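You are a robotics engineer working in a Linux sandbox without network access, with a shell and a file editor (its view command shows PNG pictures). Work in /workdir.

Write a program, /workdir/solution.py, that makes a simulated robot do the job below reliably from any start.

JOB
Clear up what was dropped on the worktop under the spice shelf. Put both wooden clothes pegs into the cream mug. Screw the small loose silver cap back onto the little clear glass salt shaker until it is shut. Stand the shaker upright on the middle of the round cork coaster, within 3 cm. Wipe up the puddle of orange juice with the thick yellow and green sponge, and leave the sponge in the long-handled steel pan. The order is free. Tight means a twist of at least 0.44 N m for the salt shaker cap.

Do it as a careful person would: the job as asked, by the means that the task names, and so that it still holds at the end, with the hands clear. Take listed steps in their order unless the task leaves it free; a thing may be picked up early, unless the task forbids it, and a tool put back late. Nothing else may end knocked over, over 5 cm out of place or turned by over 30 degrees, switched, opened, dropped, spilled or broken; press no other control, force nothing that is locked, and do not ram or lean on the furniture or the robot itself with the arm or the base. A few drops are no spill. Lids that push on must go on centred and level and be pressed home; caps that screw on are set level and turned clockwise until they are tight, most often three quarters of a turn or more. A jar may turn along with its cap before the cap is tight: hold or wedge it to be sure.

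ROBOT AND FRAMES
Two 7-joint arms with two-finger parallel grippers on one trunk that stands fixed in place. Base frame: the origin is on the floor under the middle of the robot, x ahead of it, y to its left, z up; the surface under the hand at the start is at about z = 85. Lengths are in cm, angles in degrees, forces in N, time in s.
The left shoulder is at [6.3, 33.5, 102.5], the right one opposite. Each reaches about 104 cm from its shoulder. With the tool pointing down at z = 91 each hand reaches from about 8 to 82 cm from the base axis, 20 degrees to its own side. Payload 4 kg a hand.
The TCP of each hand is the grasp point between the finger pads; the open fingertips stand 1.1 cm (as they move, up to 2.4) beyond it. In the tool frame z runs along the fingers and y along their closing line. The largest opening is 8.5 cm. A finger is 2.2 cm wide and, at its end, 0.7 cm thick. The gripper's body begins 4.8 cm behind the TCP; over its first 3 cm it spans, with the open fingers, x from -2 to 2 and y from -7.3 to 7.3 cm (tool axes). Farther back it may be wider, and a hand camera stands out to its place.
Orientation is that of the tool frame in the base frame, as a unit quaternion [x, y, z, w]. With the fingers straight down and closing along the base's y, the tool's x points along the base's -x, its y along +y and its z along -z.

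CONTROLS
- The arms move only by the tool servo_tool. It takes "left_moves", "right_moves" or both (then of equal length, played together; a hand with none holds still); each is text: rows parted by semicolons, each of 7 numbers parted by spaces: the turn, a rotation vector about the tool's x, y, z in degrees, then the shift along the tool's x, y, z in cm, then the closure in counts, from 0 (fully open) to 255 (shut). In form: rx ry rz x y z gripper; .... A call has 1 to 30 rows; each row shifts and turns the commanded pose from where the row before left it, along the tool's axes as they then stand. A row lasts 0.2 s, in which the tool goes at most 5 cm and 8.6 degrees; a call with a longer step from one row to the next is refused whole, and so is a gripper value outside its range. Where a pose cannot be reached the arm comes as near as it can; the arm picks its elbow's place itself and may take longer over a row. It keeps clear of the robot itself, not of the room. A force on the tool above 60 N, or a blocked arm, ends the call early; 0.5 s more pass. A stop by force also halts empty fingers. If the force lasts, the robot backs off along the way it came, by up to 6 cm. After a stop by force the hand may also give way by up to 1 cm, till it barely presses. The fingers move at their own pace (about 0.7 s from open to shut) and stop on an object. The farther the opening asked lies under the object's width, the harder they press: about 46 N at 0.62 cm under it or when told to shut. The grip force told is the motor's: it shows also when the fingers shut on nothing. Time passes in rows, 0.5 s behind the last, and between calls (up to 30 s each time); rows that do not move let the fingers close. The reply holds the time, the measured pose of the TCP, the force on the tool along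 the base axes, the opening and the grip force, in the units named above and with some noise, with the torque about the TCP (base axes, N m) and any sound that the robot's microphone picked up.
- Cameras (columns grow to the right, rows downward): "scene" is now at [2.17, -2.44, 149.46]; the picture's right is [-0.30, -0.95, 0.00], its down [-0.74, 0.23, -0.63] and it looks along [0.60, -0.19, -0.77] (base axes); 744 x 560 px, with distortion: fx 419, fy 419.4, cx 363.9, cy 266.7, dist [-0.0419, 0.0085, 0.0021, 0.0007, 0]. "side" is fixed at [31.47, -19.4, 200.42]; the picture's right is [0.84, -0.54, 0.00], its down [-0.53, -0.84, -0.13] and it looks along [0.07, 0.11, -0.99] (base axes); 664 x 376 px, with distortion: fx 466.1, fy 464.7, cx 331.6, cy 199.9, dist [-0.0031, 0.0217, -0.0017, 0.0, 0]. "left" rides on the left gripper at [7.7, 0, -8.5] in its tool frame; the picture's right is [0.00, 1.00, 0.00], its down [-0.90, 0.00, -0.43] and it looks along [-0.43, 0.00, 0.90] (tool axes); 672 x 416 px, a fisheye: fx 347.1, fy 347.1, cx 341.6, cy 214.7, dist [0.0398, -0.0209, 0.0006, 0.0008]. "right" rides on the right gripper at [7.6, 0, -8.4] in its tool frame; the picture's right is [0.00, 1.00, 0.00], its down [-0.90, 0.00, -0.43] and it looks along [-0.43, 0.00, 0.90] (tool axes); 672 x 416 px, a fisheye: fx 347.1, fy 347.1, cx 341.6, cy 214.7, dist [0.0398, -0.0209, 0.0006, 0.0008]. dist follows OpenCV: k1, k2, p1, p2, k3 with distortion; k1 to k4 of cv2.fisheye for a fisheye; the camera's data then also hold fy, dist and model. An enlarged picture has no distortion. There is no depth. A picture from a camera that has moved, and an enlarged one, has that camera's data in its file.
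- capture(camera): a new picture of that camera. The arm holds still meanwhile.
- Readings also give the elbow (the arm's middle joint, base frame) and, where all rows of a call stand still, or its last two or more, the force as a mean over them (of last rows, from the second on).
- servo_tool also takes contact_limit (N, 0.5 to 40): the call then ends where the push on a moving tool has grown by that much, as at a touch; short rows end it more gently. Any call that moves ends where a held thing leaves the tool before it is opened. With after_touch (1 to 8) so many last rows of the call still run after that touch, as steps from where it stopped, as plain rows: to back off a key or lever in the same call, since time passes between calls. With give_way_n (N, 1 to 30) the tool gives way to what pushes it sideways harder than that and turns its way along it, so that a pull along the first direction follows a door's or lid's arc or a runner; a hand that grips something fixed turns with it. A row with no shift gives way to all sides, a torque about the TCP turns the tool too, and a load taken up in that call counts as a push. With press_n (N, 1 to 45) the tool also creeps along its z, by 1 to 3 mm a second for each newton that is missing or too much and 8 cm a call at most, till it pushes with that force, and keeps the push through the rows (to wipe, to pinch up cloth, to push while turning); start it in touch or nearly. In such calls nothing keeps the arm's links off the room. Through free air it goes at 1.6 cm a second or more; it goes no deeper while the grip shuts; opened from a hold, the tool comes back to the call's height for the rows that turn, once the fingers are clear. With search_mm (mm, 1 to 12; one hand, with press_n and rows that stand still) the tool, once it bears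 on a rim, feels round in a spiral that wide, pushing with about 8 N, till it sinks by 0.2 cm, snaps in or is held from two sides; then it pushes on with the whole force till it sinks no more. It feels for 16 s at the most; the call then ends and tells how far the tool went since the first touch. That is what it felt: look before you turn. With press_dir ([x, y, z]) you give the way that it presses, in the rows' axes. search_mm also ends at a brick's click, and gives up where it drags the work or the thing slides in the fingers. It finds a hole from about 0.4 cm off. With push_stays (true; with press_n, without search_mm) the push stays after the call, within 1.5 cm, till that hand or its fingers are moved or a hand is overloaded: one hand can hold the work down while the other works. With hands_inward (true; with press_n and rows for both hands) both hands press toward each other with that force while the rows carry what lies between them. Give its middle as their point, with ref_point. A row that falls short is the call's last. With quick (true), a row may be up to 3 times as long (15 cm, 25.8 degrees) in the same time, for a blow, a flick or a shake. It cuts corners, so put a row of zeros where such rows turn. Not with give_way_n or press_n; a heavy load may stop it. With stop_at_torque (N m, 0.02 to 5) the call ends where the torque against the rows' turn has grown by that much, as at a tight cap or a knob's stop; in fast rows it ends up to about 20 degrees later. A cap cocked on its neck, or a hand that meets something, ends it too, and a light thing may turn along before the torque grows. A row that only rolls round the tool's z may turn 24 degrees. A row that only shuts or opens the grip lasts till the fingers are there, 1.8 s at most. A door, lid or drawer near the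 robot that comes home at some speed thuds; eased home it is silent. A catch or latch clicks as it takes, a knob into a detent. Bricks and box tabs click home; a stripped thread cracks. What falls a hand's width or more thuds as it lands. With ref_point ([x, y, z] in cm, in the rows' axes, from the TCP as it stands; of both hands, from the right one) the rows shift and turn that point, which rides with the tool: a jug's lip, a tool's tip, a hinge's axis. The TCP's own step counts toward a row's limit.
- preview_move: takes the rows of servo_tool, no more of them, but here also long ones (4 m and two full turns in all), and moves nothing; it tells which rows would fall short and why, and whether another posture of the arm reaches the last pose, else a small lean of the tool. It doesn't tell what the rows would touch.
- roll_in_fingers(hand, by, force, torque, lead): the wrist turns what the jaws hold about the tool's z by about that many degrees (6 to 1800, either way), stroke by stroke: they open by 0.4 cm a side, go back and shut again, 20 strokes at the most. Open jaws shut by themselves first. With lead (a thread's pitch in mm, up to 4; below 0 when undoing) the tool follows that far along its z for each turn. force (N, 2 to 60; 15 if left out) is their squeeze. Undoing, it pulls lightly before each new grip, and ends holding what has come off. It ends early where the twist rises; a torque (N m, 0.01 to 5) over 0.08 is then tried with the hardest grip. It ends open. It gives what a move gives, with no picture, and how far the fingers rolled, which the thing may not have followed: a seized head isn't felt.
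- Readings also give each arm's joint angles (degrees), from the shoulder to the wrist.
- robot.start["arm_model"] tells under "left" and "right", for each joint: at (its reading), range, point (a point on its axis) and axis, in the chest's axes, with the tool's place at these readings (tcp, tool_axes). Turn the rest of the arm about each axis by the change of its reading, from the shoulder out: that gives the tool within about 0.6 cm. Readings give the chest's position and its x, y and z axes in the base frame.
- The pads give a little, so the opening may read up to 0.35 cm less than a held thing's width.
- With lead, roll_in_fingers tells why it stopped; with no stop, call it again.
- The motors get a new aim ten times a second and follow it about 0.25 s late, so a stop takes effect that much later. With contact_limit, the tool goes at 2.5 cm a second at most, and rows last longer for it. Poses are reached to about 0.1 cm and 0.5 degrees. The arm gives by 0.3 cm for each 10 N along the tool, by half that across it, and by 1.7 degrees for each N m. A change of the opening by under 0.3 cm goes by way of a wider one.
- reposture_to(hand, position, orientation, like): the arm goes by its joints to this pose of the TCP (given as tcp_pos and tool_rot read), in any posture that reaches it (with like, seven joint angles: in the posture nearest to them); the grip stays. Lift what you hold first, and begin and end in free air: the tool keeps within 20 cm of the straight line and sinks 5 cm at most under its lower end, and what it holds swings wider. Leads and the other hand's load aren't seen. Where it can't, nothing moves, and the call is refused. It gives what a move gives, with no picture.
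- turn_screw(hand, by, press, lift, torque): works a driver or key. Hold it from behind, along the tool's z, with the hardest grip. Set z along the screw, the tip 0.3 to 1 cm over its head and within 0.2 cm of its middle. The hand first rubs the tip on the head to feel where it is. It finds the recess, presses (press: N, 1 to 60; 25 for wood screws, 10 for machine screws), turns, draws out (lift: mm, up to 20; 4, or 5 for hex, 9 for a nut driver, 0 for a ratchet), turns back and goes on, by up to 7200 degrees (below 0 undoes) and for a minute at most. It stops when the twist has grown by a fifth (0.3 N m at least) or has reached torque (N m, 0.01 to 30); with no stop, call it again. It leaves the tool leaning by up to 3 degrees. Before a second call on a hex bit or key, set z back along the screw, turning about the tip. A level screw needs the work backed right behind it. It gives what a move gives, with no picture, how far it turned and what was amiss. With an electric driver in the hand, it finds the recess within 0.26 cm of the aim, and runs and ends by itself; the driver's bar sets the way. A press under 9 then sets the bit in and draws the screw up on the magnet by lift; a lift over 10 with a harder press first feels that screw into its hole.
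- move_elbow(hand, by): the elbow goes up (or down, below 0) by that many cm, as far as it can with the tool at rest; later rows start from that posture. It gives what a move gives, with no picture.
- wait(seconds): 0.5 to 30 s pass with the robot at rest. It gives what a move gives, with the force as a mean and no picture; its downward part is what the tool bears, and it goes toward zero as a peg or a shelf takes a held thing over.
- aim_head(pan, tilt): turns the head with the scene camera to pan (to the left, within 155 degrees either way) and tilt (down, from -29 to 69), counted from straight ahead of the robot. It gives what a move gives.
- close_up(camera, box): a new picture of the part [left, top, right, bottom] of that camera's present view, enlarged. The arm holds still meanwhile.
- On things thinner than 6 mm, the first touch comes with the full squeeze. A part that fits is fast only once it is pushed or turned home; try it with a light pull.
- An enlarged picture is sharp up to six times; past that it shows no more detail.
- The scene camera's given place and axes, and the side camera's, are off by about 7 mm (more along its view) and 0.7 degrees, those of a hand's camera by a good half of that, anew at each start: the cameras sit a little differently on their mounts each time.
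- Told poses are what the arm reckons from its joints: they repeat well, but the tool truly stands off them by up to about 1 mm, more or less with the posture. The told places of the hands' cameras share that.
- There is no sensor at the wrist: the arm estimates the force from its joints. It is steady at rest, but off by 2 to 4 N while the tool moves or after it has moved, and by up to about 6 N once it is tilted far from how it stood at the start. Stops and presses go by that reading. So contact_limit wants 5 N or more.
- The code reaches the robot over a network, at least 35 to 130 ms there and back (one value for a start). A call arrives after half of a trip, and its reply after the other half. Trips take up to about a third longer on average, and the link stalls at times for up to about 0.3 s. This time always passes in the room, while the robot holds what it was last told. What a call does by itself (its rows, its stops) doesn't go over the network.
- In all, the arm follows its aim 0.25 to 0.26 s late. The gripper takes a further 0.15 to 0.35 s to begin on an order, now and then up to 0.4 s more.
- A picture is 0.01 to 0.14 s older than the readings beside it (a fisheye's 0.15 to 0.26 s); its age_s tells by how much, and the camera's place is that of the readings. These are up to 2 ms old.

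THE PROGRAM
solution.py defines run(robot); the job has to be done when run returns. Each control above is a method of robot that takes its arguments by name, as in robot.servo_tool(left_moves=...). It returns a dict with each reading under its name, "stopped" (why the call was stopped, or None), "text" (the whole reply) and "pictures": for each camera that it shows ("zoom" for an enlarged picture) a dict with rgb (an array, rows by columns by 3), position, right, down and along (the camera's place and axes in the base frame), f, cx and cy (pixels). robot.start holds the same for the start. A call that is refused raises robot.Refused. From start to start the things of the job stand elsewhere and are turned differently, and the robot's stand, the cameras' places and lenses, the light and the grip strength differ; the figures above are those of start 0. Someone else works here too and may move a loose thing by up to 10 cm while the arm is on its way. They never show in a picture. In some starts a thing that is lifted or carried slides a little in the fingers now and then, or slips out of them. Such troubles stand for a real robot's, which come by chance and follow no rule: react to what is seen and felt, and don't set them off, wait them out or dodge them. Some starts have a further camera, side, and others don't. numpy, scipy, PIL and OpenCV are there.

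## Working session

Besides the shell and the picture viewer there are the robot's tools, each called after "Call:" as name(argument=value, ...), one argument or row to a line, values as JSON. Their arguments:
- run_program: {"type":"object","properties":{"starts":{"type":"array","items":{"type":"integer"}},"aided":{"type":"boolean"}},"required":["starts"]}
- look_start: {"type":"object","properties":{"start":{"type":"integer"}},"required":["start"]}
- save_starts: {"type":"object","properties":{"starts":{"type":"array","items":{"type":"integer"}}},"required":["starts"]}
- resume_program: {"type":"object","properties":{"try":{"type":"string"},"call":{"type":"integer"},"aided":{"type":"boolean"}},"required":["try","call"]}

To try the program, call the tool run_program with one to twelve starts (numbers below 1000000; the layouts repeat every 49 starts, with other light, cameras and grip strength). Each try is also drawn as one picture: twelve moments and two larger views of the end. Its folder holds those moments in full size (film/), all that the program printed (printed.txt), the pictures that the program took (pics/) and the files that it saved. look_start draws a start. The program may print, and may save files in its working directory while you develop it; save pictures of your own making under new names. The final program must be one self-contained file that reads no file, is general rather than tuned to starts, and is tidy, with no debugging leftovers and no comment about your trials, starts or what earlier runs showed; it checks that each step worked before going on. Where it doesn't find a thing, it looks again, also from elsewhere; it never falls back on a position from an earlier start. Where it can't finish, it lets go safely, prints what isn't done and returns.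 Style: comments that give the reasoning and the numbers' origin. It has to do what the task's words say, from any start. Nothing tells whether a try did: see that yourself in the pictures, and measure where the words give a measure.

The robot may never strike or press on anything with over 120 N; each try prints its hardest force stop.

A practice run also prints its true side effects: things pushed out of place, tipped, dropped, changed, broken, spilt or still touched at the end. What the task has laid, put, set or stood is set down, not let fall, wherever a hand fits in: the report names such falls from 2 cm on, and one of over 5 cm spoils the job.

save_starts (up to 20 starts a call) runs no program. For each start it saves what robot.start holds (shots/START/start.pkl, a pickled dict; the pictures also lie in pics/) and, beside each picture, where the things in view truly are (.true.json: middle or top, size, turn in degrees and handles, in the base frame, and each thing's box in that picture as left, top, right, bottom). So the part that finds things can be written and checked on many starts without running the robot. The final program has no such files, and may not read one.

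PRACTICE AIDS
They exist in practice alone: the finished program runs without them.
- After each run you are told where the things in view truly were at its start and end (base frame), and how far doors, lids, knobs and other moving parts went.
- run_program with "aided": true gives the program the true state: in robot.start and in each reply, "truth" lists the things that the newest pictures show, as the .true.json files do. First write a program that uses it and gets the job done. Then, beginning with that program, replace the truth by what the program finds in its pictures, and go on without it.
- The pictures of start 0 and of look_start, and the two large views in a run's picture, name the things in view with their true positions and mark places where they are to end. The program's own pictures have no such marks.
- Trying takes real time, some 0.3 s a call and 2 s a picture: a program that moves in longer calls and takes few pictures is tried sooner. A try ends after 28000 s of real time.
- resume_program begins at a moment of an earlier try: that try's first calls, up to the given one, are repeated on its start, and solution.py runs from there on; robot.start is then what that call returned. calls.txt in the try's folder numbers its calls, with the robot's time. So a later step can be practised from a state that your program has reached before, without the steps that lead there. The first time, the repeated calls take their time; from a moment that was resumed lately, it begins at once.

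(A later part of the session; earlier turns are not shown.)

```bash
cd /workdir; cat src/85_job.py
```

```text
# ---------------------------------------------------------------------------
# The job
# ---------------------------------------------------------------------------

MUG_FLOOR = TABLE + 0.7
TIGHT = 0.44                     # N m, from the task
SEATED = TABLE + 7.05 + CAP_GRIP  # the TCP's height when the cap has sunk 0.75 cm over the neck, onto its thread
OFF_CAP = 6.0                    # an opening at which no finger brushes the cap and turns it back
TILT = 10                        # degrees, which dips the cap's edge 0.3 cm


def hooking(xy, yaw, side, offset, height, tilt=0.0, twist=0.0):
    """The pose that holds the middle of the cap's opening at a height, off the shaker's
    axis towards one finger's side, and with the edge on that side dipped."""
    across = side * heading(yaw + 90)
    return placed(np.r_[0, 0, 0, -tilt * across, yaw + twist], [0, 0, CAP_GRIP], np.r_[xy + offset * across, height])


class Job:
    ATTEMPTS = 5  # for each step

    def __init__(self, robot):
        self.motion = Motion(robot)
        self.eyes = Eyes(self.motion)
        self.hands = Hands(self.motion, self.eyes)
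        self.failures = Counter()  # by step
        self.pegs_in_mug = 0
        self.turned, self.tight = 0.0, False  # the cap

    # -- the pegs ----------------------------------------------------------

    def into_mug(self, hold):
        """Ways to lower a peg into the mug: as upright and as deep as the hand allows."""
        mug, load = self.eyes.thing("mug"), hold.load[:, :3]
        middle, tip = load.mean(0), load[np.argmax(np.linalg.norm(load, axis=1))]
        # The lean that would hang the peg straight down; its sign tells the camera's side.
        upright = -bearing([tip[2] - middle[2], tip[0] - middle[0]])
        rows = []
        for yaw, tilt in itertools.product(TURNS, (0, 15, 30, 45)):
            pose = make_pose(mug.xy, 0, yaw, upright - np.sign(upright) * tilt)
            axes = axes_of(pose)
            for aside, fall in itertools.product((0, -0.8, 0.8), (1.0, 1.8, 3.0, 4.4)):
                place = np.r_[mug.xy + aside * heading(yaw) - (axes @ middle)[:2], MUG_FLOOR + fall + 0.5 - (axes @ tip)[2]]
                rows.append((np.r_[place, pose[3:]], mug.top + 1.8 - MUG_FLOOR - fall, 2 * fall + tilt / 30 + abs(aside) / 2))
        poses, rises, costs = options(rows)
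        hovers = poses + np.outer(rises, np.r_[UP, 0, 0, 0])
        return poses, hovers, poses + np.outer(0.7 * rises, np.r_[UP, 0, 0, 0]), costs

    def plan_drawing(self, name, hands=HANDS, earlier=None):
        """The shut fingertips come down on a peg's middle from any side, and draw it along
        a free line to where it is furthest from tall things."""
        peg = self.eyes.thing(name)
        others = [solid for solid in self.eyes.solids() + self.eyes.lookalikes(name) if solid.name not in (name, "worktop")]
        shifts = np.array([length * heading(angle) for length in (5, 9, 13) for angle in TURNS])
        trail = peg.filling()[:, :3] + np.linspace(0, 1, 14)[:, None, None, None] * np.c_[shifts, 0 * shifts[:, 0]][:, None]
        gaps = np.array([replace(solid, top=solid.top + 1).distance(trail).min(2) for solid in others])
        free = (gaps >= np.minimum(gaps[:, :1] - 0.05, 1.5)).all((0, 1))
        room = np.min([solid.distance(trail[-1]).min(1) for solid in others if solid.top > TABLE + 2], 0)
        worth = np.where(free, np.minimum(room, 10) - np.linalg.norm(shifts, axis=1) / 10, -np.inf)
        rows = []
        for best, towards, lean, camera in itertools.product(np.argsort(-worth)[:8], TURNS, (15, 30, 45), (0, 180)):
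            edge = [1.1 if camera else -1.1, 0, tip_reach(0)]
            pose = placed(make_pose(peg.xy, 0, towards + camera, lean, towards), edge, np.r_[peg.xy, peg.top])
            rows.append((pose, shifted(pose, *shifts[best]), camera / 180 - worth[best]))
        starts, ends, costs = options(rows)
        legs = [Leg(poses, 0.0, None, (name,)) for poses in (shifted(backed(starts, 4.0), z=2.0), starts, ends, shifted(ends, z=3.0))]
        plans = [self.motion.plan(hand, legs, favouring(costs, earlier)) for hand in hands]
        return min(filter(None, plans), key=lambda plan: plan.cost, default=None)

    def draw_out(self, name):
        """Rubber holds wood better than the polished worktop does, so the peg follows the fingertips."""
        plan = self.plan_drawing(name)
        if plan is None:
            raise NoWay(f"no hand gets to the {name}")
        hand = plan.hand
        self.motion.set_fingers(hand, 0.1)
        plan = self.hands.approach(plan, partial(self.plan_drawing, name, [hand]), name)
        self.hands.rub(hand, plan.poses[2:3], self.hands.bear_down(hand, plan.poses[1]), 0.6)
        self.hands.carry(hand, plan.poses[-1], 1.0)

    def put_peg_away(self, name):
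        self.eyes.thing("mug")
        try:
            hand = self.hands.pick(name, self.hands.onward(self.into_mug, ()))
        except NoWay:
            self.draw_out(name)
            raise Trouble(f"the {name} could not be taken where it lay, and has been drawn into the open") from None
        # The second peg may come to rest on the first, a little higher up.
        self.hands.drop(hand, self.into_mug, (), "mug", 3.5)
        self.pegs_in_mug += 1

    # -- the juice and the sponge ------------------------------------------

    def into_pan(self, hold):
        """Ways to lay the sponge in the pan: as low as the open fingers' knuckles clear its rim.
        Far under the shelf the hand must lean more over the rim than it can inside the pan."""
        pan, middle, rows = self.eyes.thing("pan"), hold.load[:, :3].mean(0), []
        for gap, ahead, tip in itertools.product((0.4, 0.9, 1.4, 1.9), (0, 1), (0, 12)):
            for pose in hold.level(pan.xy, PAN_FLOOR + gap, TURNS):
                way = heading(bearing(pose[3:5]))
                hover = placed(pose + np.r_[0, 0, 0, tip * way, 0], middle, np.r_[pan.xy + ahead * way, pan.top + 3.1 + tip / 12])
                rows.append((shifted(pose, *ahead * way), hover, shifted(hover, z=-1.5), 4 * gap + ahead + tip / 6))
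        return options(rows)

    def plan_wipe(self, hand, hold, after=None, earlier=None):
        """A round of two strokes over the wet places, with the sponge's broad side
        ahead.  The sponge's middle goes past the juice's edge where there is room."""
        rounds, costs = [], []
        for turn, (past, cost) in itertools.product(TURNS, ((1.5, 0), (0, 2), (-1.5, 4))):
            frame = np.array([heading(hold.solid.yaw + turn), heading(hold.solid.yaw + turn + 90)])
            spread = self.eyes.juice @ frame.T
            centre, half = (spread.max(0) + spread.min(0)) / 2, np.ptp(spread, axis=0) / 2
            lane, stroke = np.clip(half[0] - 2.5, 0.5, 3.5), max(half[1] + past, 2.0)
            corners = (centre + [(-lane, -stroke), (-lane, stroke), (lane, stroke), (lane, -stroke)]) @ frame
            rounds.append([hold.level(xy, TABLE, np.array([turn]))[0] for xy in corners])
            costs.append(cost)
        rounds = np.array(rounds).transpose(1, 0, 2)
        above = shifted(rounds[0], z=4.0)
        legs = [Leg(poses, hold.width, hold.load, ("worktop",), ("sponge",), 0.6) for poses in (above, *rounds, rounds[0], above)]
        return self.motion.plan(hand, legs, favouring(np.array(costs, float), earlier), after)

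    def wipe(self, hand):
        """Wipes until the pictures show the place dry, and then it is dry."""
        hold = self.hands.holds[hand]
        for _ in range(5):
            plan = self.plan_wipe(hand, hold)
            if plan is None:
                raise Trouble("there is no way to wipe the juice")
            plan = self.hands.approach(plan, lambda earlier: self.plan_wipe(hand, hold, earlier=earlier), None)
            push = self.hands.bear_down(hand, plan.poses[1])
            for _ in range(3):
                self.hands.rub(hand, plan.poses[2:-1], push, 1.5)
            self.hands.carry(hand, plan.poses[-1], 1.5)
            self.look_for_juice(hand)
            if not len(self.eyes.juice):
                return
        raise Trouble("the juice is still there after wiping")

    def look_for_juice(self, hand):
        """Takes the sponge aside until the head or the hand's camera sees all of the wiped place."""
        hold, puddle = self.hands.holds[hand], self.eyes.puddle
        here = self.motion.pose(hand)
        poses = [hold.level(puddle + distance * heading(here[5] + angle), TABLE + 6, np.array([here[5] - hold.pose[5]]))[0]
                 for distance in (10, 13) for angle in (180, 135, -135, 90, -90)]
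        self.motion.travel(hand, poses, np.tile([0, 1, 1, 3, 3], 2))
        self.hands.keep_hold(hand)
        scene = self.eyes.look("scene")
        self.eyes.find_juice([self.eyes.look(hand), self.eyes.zoom(scene, np.r_[puddle, TABLE], 16)])

    def wipe_up(self):
        def onward(plan, hold):
            wiping = self.plan_wipe(plan.hand, hold, plan) if len(self.eyes.juice) else replace(plan, cost=0)
            return wiping.cost + self.hands.onward(self.into_pan, ())(wiping, hold) if wiping else np.inf

        if self.eyes.puddle is None:
            raise Trouble("the juice has not been found")
        self.eyes.thing("pan")
        hand = self.hands.pick("sponge", onward)
        if len(self.eyes.juice):
            self.wipe(hand)
        hold = self.hands.holds[hand]
        plan = self.hands.drop(hand, self.into_pan, (), "pan", 2.0)
        sponge = replace(hold.solid, yaw=hold.solid.yaw + plan.poses[1][5] - hold.pose[5])
        self.eyes.things["sponge"] = sponge.at(self.eyes.things["pan"].xy, PAN_FLOOR)

    # -- the shaker --------------------------------------------------------

    def plan_holder(self, hand, xy, costs, other=None):
        """The hand that holds the shaker comes almost level, with the pads' tips past
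        its axis, which keeps that hand's camera out of the upper hand's way."""
        poses = np.array([placed(make_pose(xy, 0, yaw, lean), [0, 0, 1.0], np.r_[xy, TABLE + height])
                          for yaw in TURNS for lean, height in ((75, 3.3), (80, 3.7))])
        legs = [Leg(shifted(backed(poses, 6.0), z=1.0), 7.0, None, (), ("cap",), other=other),
                Leg(poses, 7.0, None, ("shaker",), ("cap",), other=other)]
        return self.motion.plan(hand, legs, costs)

    def plan_turner(self, hand, xy, load, holder=None, after=None, earlier=None):
        """The upper hand waits over the shaker, tilts the cap both ways on its neck,
        makes a stroke and leaves, all beside the holding arm's spheres."""
        strokes = np.repeat([90, 60, 40], len(TURNS))
        middles = np.array([make_pose(xy, SEATED, yaw) for yaw in np.tile(TURNS, 3)])
        half = np.outer(strokes / 2, [0, 0, 0, 0, 0, 1])
        wait = Leg(shifted(middles, z=4.5), 3.6, load, ("worktop",), ("cap",))
        tilts = [np.array([hooking(xy, pose[5], side, -0.45, SHAPES["shaker"].top, TILT) for pose in middles]) for side in (1, -1)]
        work = [(poses, 3.6) for poses in tilts] + [(poses, OFF_CAP) for poses in (middles + half, middles - half, wait.poses)]
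        legs = [wait, replace(wait, other=holder, margin=1.0)]
        legs += [Leg(poses, opening, None, ("shaker",), ("cap",), other=holder) for poses, opening in work]
        return self.motion.plan(hand, legs, favouring((90 - strokes) / 20, earlier), after)

    def plan_capping(self, hand, xy, load, after=None, earlier=None):
        """The plans of the upper hand and of the holder, or None twice."""
        holder, costs = other_hand(hand), np.tile([0.0, 0.5], len(TURNS))
        for _ in range(8):
            holding = self.plan_holder(holder, xy, costs, NO_LOAD)
            if holding is None:
                break
            plan = self.plan_turner(hand, xy, load, self.motion.body(holder, holding.joints, 3.7), after, earlier)
            if plan:
                return replace(plan, cost=plan.cost + holding.cost), holding
            costs[holding.option] = np.inf
        return None, None

    def make_room_for_capping(self):
        """Returns the hands that could turn the cap.  Under the shelf or between other
        things two hands can't work; the shaker is then first stood somewhere better."""
        things, shaker = self.eyes.things, self.eyes.thing("shaker")
        try:
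            for xy in [shaker.xy] + self.eyes.free_places(shaker):
                things["shaker"] = shaker.at(xy, shaker.bottom)
                plans = [plan for plan, _ in (self.plan_capping(hand, xy, NO_LOAD) for hand in HANDS) if plan]
                if plans:
                    break
            else:
                raise NoWay("there is no room to work on the shaker with both hands")
        finally:
            things["shaker"] = shaker
        if xy is not shaker.xy:
            hand = self.hands.pick("shaker", self.hands.onward(partial(Hands.standing, xy, TABLE), ("worktop",)))
            self.hands.stand(hand, xy, TABLE)
            self.eyes.park(hand)
        return [plan.hand for plan in sorted(plans, key=lambda plan: plan.cost)]

    def close_shaker(self):
        """One hand brings the cap over the shaker, the other takes hold of the glass,
        and the first sets the cap on and turns it."""
        eyes, hands, motion = self.eyes, self.hands, self.motion

        def onward(plan, hold):
            rest, _ = self.plan_capping(plan.hand, eyes.thing("shaker").xy, hold.load, after=plan)
            return rest.cost if rest else np.inf

        def replan(earlier=None):
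            nonlocal holding
            plan, holding = self.plan_capping(hand, eyes.thing("shaker").xy, motion.load[hand], earlier=earlier)
            return plan

        uppers = self.make_room_for_capping()
        hand = uppers[0] if eyes.capped else hands.pick("cap", onward, uppers)
        holder, holding = other_hand(hand), None
        if eyes.capped:
            motion.set_fingers(hand, OFF_CAP)
        plan = replan()
        if plan is None:
            raise Trouble("the hands find no way to the shaker")
        plan = hands.approach(plan, replan, "shaker")
        holding = self.take_hold_of_shaker(holder, holding)
        xy = eyes.things["shaker"].xy
        plan = self.plan_turner(hand, xy, motion.load[hand], earlier=plan)
        if plan is None:
            raise Trouble("the upper hand finds no way past the holding one")
        wait, *_, start, end, _ = plan.poses
        hands.carry(hand, plan.route)
        if eyes.capped:
            hands.feel_to(hand, np.r_[xy, SEATED, wait[3:]], 0.5)
        else:
            self.seat_cap(hand, xy, wait[5])
        start[:3] = motion.pose(hand)[:3]
        self.tighten(hand, start, start[5] - end[5])
        hands.carry(hand, wait, 1.5)
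        motion.set_fingers(holder, 7.0)
        hands.carry(holder, holding.poses[0], 1.5)
        eyes.park(holder)

    def take_hold_of_shaker(self, hand, intended):
        """Grips the glass from the side, if possible in the intended way, and notes
        where it then stands: the fingers push it onto their middle plane."""
        motion, eyes = self.motion, self.eyes
        costs = 2 * np.abs(wrap(np.repeat(TURNS, 2) - intended.poses[1][5]) / 15) ** 2

        def replan(_=None):
            return self.plan_holder(hand, eyes.things["shaker"].xy, favouring(costs, intended))

        plan = replan()
        if plan is None:
            raise Trouble("the holding hand finds no way to the shaker")
        motion.set_fingers(hand, 7.0)
        plan = self.hands.approach(plan, replan, "shaker")
        self.hands.feel_to(hand, plan.poses[1], 0.5)
        low, high = GRIPS["shaker"].held
        if not low < motion.set_fingers(hand, 0) < high:
            raise Trouble("the shaker is not between the fingers")
        shaker, (position, axes) = eyes.things["shaker"], motion.tool(hand)
        shaker.xy = shaker.xy + axes[:2, 1] * ((position[:2] - shaker.xy) @ axes[:2, 1])
        return plan

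    def seat_cap(self, hand, xy, yaw):
        """The cap has 0.3 mm of play on the neck, less than can be seen.  So it is put on
        as one does it blind: tilted, with its low edge beside the neck, drawn across until
        that edge catches, and levelled with a wiggle.  Once it sinks, a push takes it onto
        the thread."""
        motion, hands = self.motion, self.hands
        # The lip's height as this grip feels it, with the cap set down well off the middle.
        hands.carry(hand, hooking(xy, yaw, 1, 0.6, SHAPES["shaker"].top + 0.6), 1.0)
        motion.servo(hand, np.zeros((12, 6)), press_n=5)
        lip = max(motion.pose(hand)[2] - CAP_GRIP, SHAPES["shaker"].top - 0.15)
        # One try catches the neck from 0.25 cm off; the later ones start further aside.
        for aside, side in itertools.product((0, 0.25, -0.25, 0.5, -0.5), (1, -1)):
            at = partial(hooking, xy + aside * heading(yaw), yaw, side)
            marks = [at(0.55, lip + 0.1, TILT), at(-0.45, lip + 0.1, TILT), at(-0.45, lip + 0.1, 0, -8),
                     at(-0.3, lip + 0.1, 0, 8), at(-0.15, lip + 0.1, 0, -8)]
            hands.carry(hand, [shifted(motion.pose(hand), z=0.8), at(0.55, lip + 0.8, TILT), marks[0]], 0.4)
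            motion.trace(hand, np.vstack([np.linspace(a, b, rows + 1)[1:] for a, b, rows
                                          in zip(marks, marks[1:], (10, 12, 4, 4))]), press_n=4.5)
            hands.keep_hold(hand)
            # On the lip it sinks by nothing, in the neck's mouth by 0.3 and onto the thread by 0.7.
            if motion.pose(hand)[2] < lip + CAP_GRIP - 0.17 and self.push_cap(hand, lip + CAP_GRIP - 0.55):
                hands.forget(hand)
                self.eyes.capped, self.eyes.things["shaker"].top = True, TABLE + SHUT_HEIGHT
                return
        hands.carry(hand, shifted(motion.pose(hand), z=4.0), 0.5)
        raise Trouble("the cap does not go onto the neck")

    def push_cap(self, hand, height):
        """Pushes harder and harder, then eases off; whether the TCP got below a height."""
        for force in (12, 18, 24):
            self.motion.servo(hand, np.zeros((8, 6)), press_n=force)
            sunk = self.motion.pose(hand)[2] < height
            if sunk:
                break
        self.motion.servo(hand, np.zeros((4, 6)), press_n=3)
        return sunk

    def turn_cap(self, hand, start, angle, limit):
        """Grips the cap anew and turns it clockwise; whether the twist grew to the limit."""
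        motion, (low, high) = self.motion, GRIPS["cap"].held
        motion.set_fingers(hand, OFF_CAP)
        self.hands.carry(hand, start)
        if not low < motion.set_fingers(hand, 0) < high:
            raise Trouble("the cap is not between the fingers")
        count = int(np.ceil(angle / 4))
        stopped = motion.servo(hand, [[0, 0, angle / count, 0, 0, 0]] * count, stop_at_torque=limit)
        self.turned += start[5] - motion.pose(hand)[5]
        if stopped and "torque grew" not in stopped:
            raise Trouble(f"the {hand} hand was stopped: {stopped}")
        return bool(stopped)

    def tighten(self, hand, start, stroke):
        """Turns stroke by stroke until the twist rises, then up to one and a half times
        what the task asks.  Weak fingers slip before that; they must then show, from a
        fresh grip, that the cap holds the twist asked for."""
        turn = partial(self.turn_cap, hand, start)
        for _ in range(int(640 / stroke)):  # the thread has about three quarters of a turn
            if not turn(stroke, 0.9 * TIGHT):
                continue
            if self.turned < 150:  # too early: the cap has wedged above its thread
                self.push_cap(hand, 0.0)
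            elif turn(28, 1.5 * TIGHT) or turn(28, 1.1 * TIGHT):
                self.tight = True
                self.motion.set_fingers(hand, OFF_CAP)
                return
        self.push_cap(hand, 0.0)
        raise Trouble("the cap turns without getting tight")

    def stand_shaker(self):
        def ways(hold):
            coaster = self.eyes.thing("coaster")
            return Hands.standing(coaster.xy, coaster.top, hold)

        self.eyes.thing("coaster")
        hand = self.hands.pick("shaker", self.hands.onward(ways, ("worktop", "coaster")))
        shaker = self.hands.holds[hand].solid
        self.hands.drop(hand, ways, ("worktop", "coaster"), "coaster", 1.2)
        coaster = self.eyes.things["coaster"]
        self.eyes.things["shaker"] = shaker.at(coaster.xy, coaster.top)

    # -- the whole ---------------------------------------------------------

    def open_steps(self):
        """What is still to do, as {words: action}.  Small things go first, to make room."""
        things, steps = self.eyes.things, {}
        pegs = [name for name in things if kind_of(name) == "peg"]
        self.pegs_in_mug = min(self.pegs_in_mug, 2 - len(pegs))
        for name in pegs or ["peg"] * (self.pegs_in_mug < 2):
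            steps[f"put the {name} into the mug"] = partial(self.put_peg_away, name)
        if self.eyes.puddle is None or len(self.eyes.juice) or not self.eyes.sponge_in_pan():
            steps["wipe up the juice and leave the sponge in the pan"] = self.wipe_up
        shaker, coaster = things.get("shaker"), things.get("coaster")
        capping = "screw the cap onto the shaker"
        if not self.tight:
            steps[capping] = self.close_shaker
        standing = shaker and coaster and np.linalg.norm(shaker.xy - coaster.xy) < 2
        if not standing and (self.tight or self.failures[capping] >= self.ATTEMPTS):
            steps["stand the shaker on the coaster"] = self.stand_shaker
        return steps

    def clear_hands(self):
        """Takes empty hands away, the upper one first, and then puts back what the others hold."""
        hands = self.hands
        empty = sorted(set(HANDS) - set(hands.holds), key=lambda hand: -self.motion.pose(hand)[2])
        for hand in empty:
            hands.back_off(hand)
        for hand in list(hands.holds):
            self.eyes.park(other_hand(hand))
            hands.put_back(hand)

    def run(self):
        """Works the steps off, the one that has failed least first, until a fresh
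        survey shows nothing left to do.  Returns what is not done."""
        failures, surveyed, disturbed = self.failures, False, True
        while failures["look"] < self.ATTEMPTS:
            step = "look"
            try:
                if disturbed:
                    self.clear_hands()
                    self.eyes.survey()
                    surveyed, disturbed = True, False
                steps = self.open_steps()
                left = [step for step in steps if failures[step] < self.ATTEMPTS]
                if not left and surveyed:
                    break
                if not left:
                    disturbed = True
                    continue
                step = min(left, key=lambda step: failures[step])
                print(f"{self.motion.reading['t']:.0f} s: {step}.")
                steps[step]()
                surveyed = False
                step = "look"
                for hand in HANDS:
                    self.eyes.park(hand)
                self.eyes.check()
            except Trouble as trouble:
                print(f"Trouble: {trouble}.")
                failures[step] += 1
                disturbed = not isinstance(trouble, NoWay) or bool(self.hands.holds) or failures[step] % 2 == 0
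        return list(self.open_steps())


def run(robot):
    left = Job(robot).run()
    print("Not done: " + "; ".join(left) + "." if left else "All done.")
```

```bash
cd /workdir; cat src/70_eyes.py
```

```text
# ---------------------------------------------------------------------------
# Keeping track of the things
# ---------------------------------------------------------------------------

# The least score that counts as seen: about half way between the thing's own and
# the best that marble, shadows and the other things reach.
LEAST_SCORE = {"carton": 0.5, "bottle": 0.6, "pad": 0.4, "coaster": 0.4, "sponge": 0.4, "mug": 0.62,
               "pan": 0.3, "cap": 0.45, "peg": 0.26, "shaker": 0.2}
STILL_THERE = 0.6   # the share of that score which is enough where a thing is known to have been
MOVED = 11.0        # someone may move a thing by 10 cm
PAN_FLOOR = TABLE + 0.6
SHUT_HEIGHT = 8.2   # of the shaker with its cap screwed home


class Eyes:
    """Takes the pictures, and knows where the room, the things and the juice are."""

    def __init__(self, motion):
        self.motion = motion
        self.mounts, self.marble, self.scene = {}, None, None
        self.things = {}               # what stands free, by name
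        self.trust = Counter()         # the weight of each thing's place; a survey gives 1
        self.juice = np.zeros((0, 2))  # the wet places
        self.puddle = None             # where the juice was first seen
        self.capped = False            # whether the cap sits on the shaker
        self.wary = True               # whether unknown things may stand anywhere
        self.surveys = 0
        self.first_views = [self.view_of(camera, motion.robot.start["pictures"][camera])
                            for camera in ("scene",) + HANDS]
        self.room = Room.measure(self.first_views)
        motion.solids = self.solids

    def solids(self):
        solids = self.room.solids() + [part for solid in self.things.values() for part in with_handle(solid)]
        if self.wary:  # nothing is taller than the mug, but for the groceries along the wall
            solids += [block("anything", (self.room.front, self.room.back), (-200, 200), (0, TABLE + 10.5)),
                       block("groceries", (self.room.back - 13, self.room.back), (-200, 200), (0, TABLE + 28))]
        return solids

    def thing(self, name):
        if name not in self.things:
            raise Trouble(f"the {name} has not been found")
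        return self.things[name]

    def free_places(self, solid):
        """Places on the open worktop with 3 cm of room round a thing, the nearest first."""
        room = self.room
        places = Grid((room.front + 10, room.back - 32), (room.side + 25, room.side + 72), 5).xy.reshape(-1, 2)
        for other in self.things.values():
            for part in with_handle(other) if other.name != solid.name else ():
                places = places[part.beside(places) > np.hypot(*solid.half) + solid.radius + 3]
        return sorted(places, key=lambda xy: np.linalg.norm(xy - solid.xy))

    # -- pictures ----------------------------------------------------------

    def view_of(self, camera, picture):
        view = View(camera, picture, np.vstack([self.motion.body(hand) for hand in HANDS]) + [0, 0, 0, 0.4])
        if self.mounts:
            view.mount(self.mounts[camera])
            view.balance(self.room.grid(0.5), self.marble)
        return view

    def look(self, camera):
        return self.view_of(camera, self.motion.call("capture", camera=camera)["pictures"][camera])

    def zoom(self, view, point, half_width):
        """An enlarged picture round a point, from a camera that still stands as in the view."""
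        size = np.array(view.rgb.shape[1::-1])
        half = size * min(half_width * view.sharpness(point) / size[0], 0.5)
        centre = np.clip(view.project(point), half, size - half)
        reply = self.motion.call("close_up", camera=view.camera, box=np.r_[centre - half, centre + half].astype(int).tolist())
        return self.view_of(view.camera, reply["pictures"]["zoom"])

    def park(self, hand):
        """Takes a hand up and aside, out of the other's way and the head's view."""
        rest = make_pose([43, 43], 112, 10) if hand == "left" else make_pose([41, max(-36, self.room.side + 18)], 113, 0)
        self.motion.straighten(hand)
        if not self.motion.travel(hand, [rest, shifted(rest, x=-8), shifted(rest, x=-8, z=6, yaw=30)], np.arange(3) * 3):
            return False
        self.motion.straighten(hand)
        return True

    def lookouts(self):
        """Takes each hand over its half of the worktop and yields its views.  Under
        the shelf it has to lean.  Each survey looks from a little elsewhere."""
        aside = (0, 5, -4)[self.surveys % 3]
        for hand, lanes in (("right", (20, 44)), ("left", (78, 56))):
            for lane, order in zip(lanes, (1, -1)):
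                for depth, lean in ((17, 0), (23, 20), (30, 40))[::order]:
                    poses = [make_pose([self.room.front + depth - back, self.room.side + lane + aside],
                                       108 + back / 2, 0, lean) for back in (0, 3, 6, 9, 12)]
                    if self.motion.travel(hand, poses, np.arange(5) * 3):
                        yield self.look(hand)
            self.park(hand)

    def look_at(self, xy):
        """A view of a place from above, by the nearer free hand that gets there."""
        for hand in HANDS if xy[1] > 0 else HANDS[::-1]:
            options = [(make_pose(xy - (3 + lean / 3) * heading(yaw), 103, yaw, lean), abs(yaw) / 60)
                       for yaw in range(-90, 91, 30) for lean in (20, 40)]
            if self.motion.travel(hand, *map(np.array, zip(*options))):
                return self.look(hand)
        return None

    # -- looking everything over -------------------------------------------

    def survey(self):
        """Finds all things anew, with both hands empty."""
        for hand in HANDS:
            self.park(hand)
        self.wary = True
        if not self.mounts:
            sight = np.r_[self.room.front + 24, self.room.side + 45, TABLE] - self.first_views[0].position
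            self.motion.call("aim_head", pan=bearing(sight), tilt=bearing([np.hypot(*sight[:2]), -sight[2]]))
        self.scene = self.look("scene")
        views = [self.zoom(self.scene, [self.room.front + depth, self.room.side + lane, TABLE + 2], 26)
                 for depth in (10, 27, 46) for lane in (22, 62)]
        views += list(self.lookouts())
        if not self.mounts:
            self.learn_cameras(views)
        before, self.things = self.things, {}
        for name in list(SHAPES)[:-2] + ["peg 1", "peg 2"]:
            self.find(name, views, before)
            if name == "pan":
                self.find_juice(views)
        if self.capped:
            self.find_shut_shaker(views, before)
        else:
            hint = before.get("shaker") or self.things.get("cap")
            self.find_open_shaker(hint.xy if hint else np.zeros(2))
        self.trust = Counter(list(self.things))
        self.wary, self.surveys = False, self.surveys + 1

    def learn_cameras(self, views):
        """The start's hand pictures are turned the other way round, which helps to
        tell a camera's shift from its turn."""
        self.mounts = calibrate(views + [self.scene] + self.first_views[1:], self.room)
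        self.room = Room.measure(views)
        grid = self.room.grid(0.5)
        for view in views:
            view.balance(grid)
        self.marble = consensus(views, grid, TABLE)
        for view in views:
            view.balance(grid, self.marble)

    def lookalikes(self, name):
        """What could be mistaken for a thing.  Carton and bottle also colour
        the part of the map that lies behind them."""
        if kind_of(name) not in ("sponge", "cap", "peg", "shaker", "juice"):
            return []
        known = [replace(solid, xy=solid.xy + [10, 0], half=np.add(solid.half, [10, 1])) if solid.name in TALL else solid
                 for solid in self.things.values() if solid.name != name and (name != "sponge" or solid.name in TALL)]
        known += [block("drawers", (-100, self.room.front - 1), (-200, 200), (0, 200)), self.room.solids()[0]]
        if name == "shaker":
            return [solid for solid in known if solid.top > TABLE + 1.1]
        if kind_of(name) == "peg" and len(self.juice):
            known.append(Solid("juice", self.juice.mean(0), TABLE, tuple(np.ptp(self.juice, axis=0) / 2)))
        return known

    @staticmethod
    def convincing(merit, solid, before):
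        again = solid and any(kind_of(name) == kind_of(solid.name) and np.linalg.norm(old.xy - solid.xy) < 1.5
                              for name, old in before.items())
        return merit >= (STILL_THERE if again else 1)

    def find(self, name, views, before):
        known = self.lookalikes(name)
        score, solid = search(name, views, self.room.grid(0.2), known)
        if solid:
            score, solid = search_near(solid, views, 0.8, known)
        if not self.convincing(score / LEAST_SCORE[kind_of(name)], solid, before) or (name == "cap" and self.capped):
            return
        if name in HANDLES:
            solid.yaw = handle_bearing(solid, views)[1]
        self.things[name] = solid
        if name == "pan" and self.sponge_in_pan():
            self.things["sponge"] = self.things["sponge"].at(self.things["sponge"].xy, PAN_FLOOR)

    def sponge_in_pan(self):
        sponge, pan = self.things.get("sponge"), self.things.get("pan")
        return bool(sponge and pan and np.linalg.norm(sponge.xy - pan.xy) < 4)

    def find_juice(self, views):
        """At first the largest wet patch; after that all that is wet round it."""
        grid = self.room.grid(0.2) if self.puddle is None else Grid.around(self.puddle, 11, 0.15)
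        wet = wet_cells(views, grid, self.lookalikes("juice"))
        if self.puddle is None:
            labels, _ = ndimage.label(wet)
            sizes = np.bincount(labels.ravel(), wet.ravel()) * grid.step ** 2
            if sizes.max() > 4:
                self.puddle = grid.xy[labels == np.argmax(sizes)].mean(0)
                self.find_juice(views)
        else:
            self.juice = grid.xy[wet]

    def find_shut_shaker(self, views, before):
        """With its cap on, the shaker is found by the cap, on the worktop or the coaster."""
        found = [self.seek(before["shaker"], views, 0.8)] if "shaker" in before else []
        for foot in (TABLE, SHAPES["coaster"].top):
            raised = foot + SHUT_HEIGHT - SHAPES["cap"].top
            _, cap = search("cap", views, self.room.grid(0.2), self.lookalikes("shaker"), height=raised)
            if cap:
                found.append(self.seek(replace(SHAPES["shaker"], top=TABLE + SHUT_HEIGHT).at(cap.xy, foot), views, 0.8))
        found = [pair for pair in found if self.convincing(*pair, before)]
        if found:
            self.things["shaker"] = max(found, key=lambda pair: pair[0])[1]

    def scan_for_shaker(self, view, hint, reach=200.0):
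        """Candidates (score, solid) from enlarged parts of a view, the best first.
        The parts nearest to a hint are taken first, and a clear find ends the scan."""
        spots = hint + np.array(list(itertools.product(12.0 * np.arange(-6, 7), 17.0 * np.arange(-6, 7))))
        spots = spots[(np.abs(spots - hint).max(1) < reach + 7)
                      & (block("", (self.room.front, self.room.back), (self.room.side, self.room.side + 90), (0, 1)).beside(spots) < 4)]
        found = []
        for xy in sorted(spots, key=lambda xy: np.linalg.norm(xy - hint)):
            point = np.r_[xy, TABLE + 4]
            # Enlarged six times, it takes 4 pixels a centimetre to show the glass.
            if view.sharpness(point) > (4 if view.camera == "scene" else 9) and view.sample(point[None, None])[1].all():
                found.append(shaker_near(SHAPES["shaker"].at(xy, TABLE), [self.zoom(view, point, 12)], 10.5,
                                         self.lookalikes("shaker")))
                if found[-1][0] > 0.3:
                    break
        return sorted((pair for pair in found if pair[0] > 0.12), key=lambda pair: -pair[0])

    def find_open_shaker(self, hint):
        """The head looks first, then the hands.  A hand confirms a candidate from nearby."""
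        for view in itertools.chain([self.scene], self.lookouts()):
            for _, candidate in self.scan_for_shaker(view, hint)[:3]:
                closer = self.look_at(candidate.xy)
                merit, shaker = self.seek(candidate, [closer], 2.5) if closer else (0, None)
                for hand in HANDS:
                    self.park(hand)
                # A grainy camera shows the glass faintly, but two views don't agree on a place by chance.
                if merit >= 1 or (merit >= STILL_THERE and np.linalg.norm(shaker.xy - candidate.xy) < 0.5):
                    self.things["shaker"] = shaker
                    return

    # -- looking again -----------------------------------------------------

    def seek(self, solid, views, reach):
        """Looks for a thing near its place: (merit, solid); a merit of 1 or more is a find."""
        kind, known = kind_of(solid.name), self.lookalikes(solid.name)
        if kind == "shaker" and self.capped:
            score, cap = search_near(SHAPES["cap"].at(solid.xy, solid.top - 1.3), views, reach, known)
            return score / LEAST_SCORE["cap"], cap and solid.at(cap.xy, solid.bottom)
        if kind == "shaker" and reach > 3:
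            score, found = (self.scan_for_shaker(views[0], solid.xy, reach) or [(0, None)])[0]
            return self.seek(found, views, 2.5) if score > LEAST_SCORE[kind] else (0, None)
        if kind == "shaker":
            point = np.r_[solid.xy, solid.bottom + 4]
            zooms = [self.zoom(view, point, 12 if view.camera == "scene" else 8) for view in views]
            score, found = shaker_near(solid, zooms, reach, known)
        else:
            score, found = search_near(solid, views, reach, known)
        if found and kind in HANDLES:
            clear, angle = handle_bearing(found, views) if reach > 3 else (0, 0)
            found.yaw = angle if clear > 0.2 else solid.yaw
        return score / LEAST_SCORE[kind], found

    def worth(self, view, solid):
        """What a view tells of a thing's place, from 0 to 1: little if it is far or
        grazing, and nothing if half of the thing is hidden."""
        if solid.name in TALL and view.camera != "scene":
            return 0.0
        top = np.r_[solid.xy, solid.top]
        shown = in_sight(view, solid, [other for other in self.things.values() if other.name != solid.name])
        steep = (view.position - top)[2] / np.linalg.norm(view.position - top)
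        return float(ramp(shown, 0.5, 1.0) ** 2 * ramp(steep, 0.3, 0.8) * ramp(view.sharpness(top), 2, 20))

    def track(self, name, views, needed=False):
        """Whether a thing is still there or nearby; None if its place is hidden.  Each
        look at a thing that is needed next improves its place, by what the view is worth."""
        solid = self.things[name]
        clear = sorted((view for view in views if self.worth(view, solid) > 0), key=lambda view: -self.worth(view, solid))
        best = 0.0
        for view in clear:
            merit, found = self.seek(solid, [view], 1.5)
            best = max(best, merit)
            if merit >= 1 and np.linalg.norm(found.xy - solid.xy) < 1.3:  # short of the search's border
                weight = self.worth(view, solid) * needed
                self.trust[name] += weight
                if weight > 0.5 * self.trust[name]:
                    solid.yaw = found.yaw
                solid.xy = solid.xy + (found.xy - solid.xy) * weight / max(self.trust[name], 1e-6)
                return True
        for view in views if clear or needed else ():
            merit, found = self.seek(solid, [view], MOVED)
            if merit > max(1.15, best + 0.4) and self.worth(view, found) > 0:
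                distance = np.linalg.norm(found.xy - solid.xy)
                if distance > (2.0 if self.trust[name] > 0.5 else 0.0):
                    print(f"The {name} is {distance:.0f} cm from where it was.")
                    self.things[name], self.trust[name] = found, self.worth(view, found)
                return True
        return best >= STILL_THERE if clear else None

    def check(self, hand=None, target=None):
        """Looks whether a hand's target and the tall things round it, or all tall things,
        still stand where they did.  Low ones are in nobody's way."""
        self.scene = self.look("scene")
        views = [self.look(hand), self.scene] if hand else [self.scene]
        for name, solid in sorted(self.things.items(), key=lambda item: item[0] != target):
            if name != target and (solid.top < TABLE + 2 or (hand and solid.beside(self.motion.pose(hand)) > 25)):
                continue
            if self.track(name, views, name == target) is False and name == target:
                raise Trouble(f"the {name} is not where it was")

    def has_left(self, name, hand):
        """Whether a thing is seen at a new place.  The hand may hide it at the old one."""
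        before = self.things[name].xy
        self.track(name, [self.look(hand), self.look("scene")], True)
        return np.linalg.norm(self.things[name].xy - before) > 1.5
```

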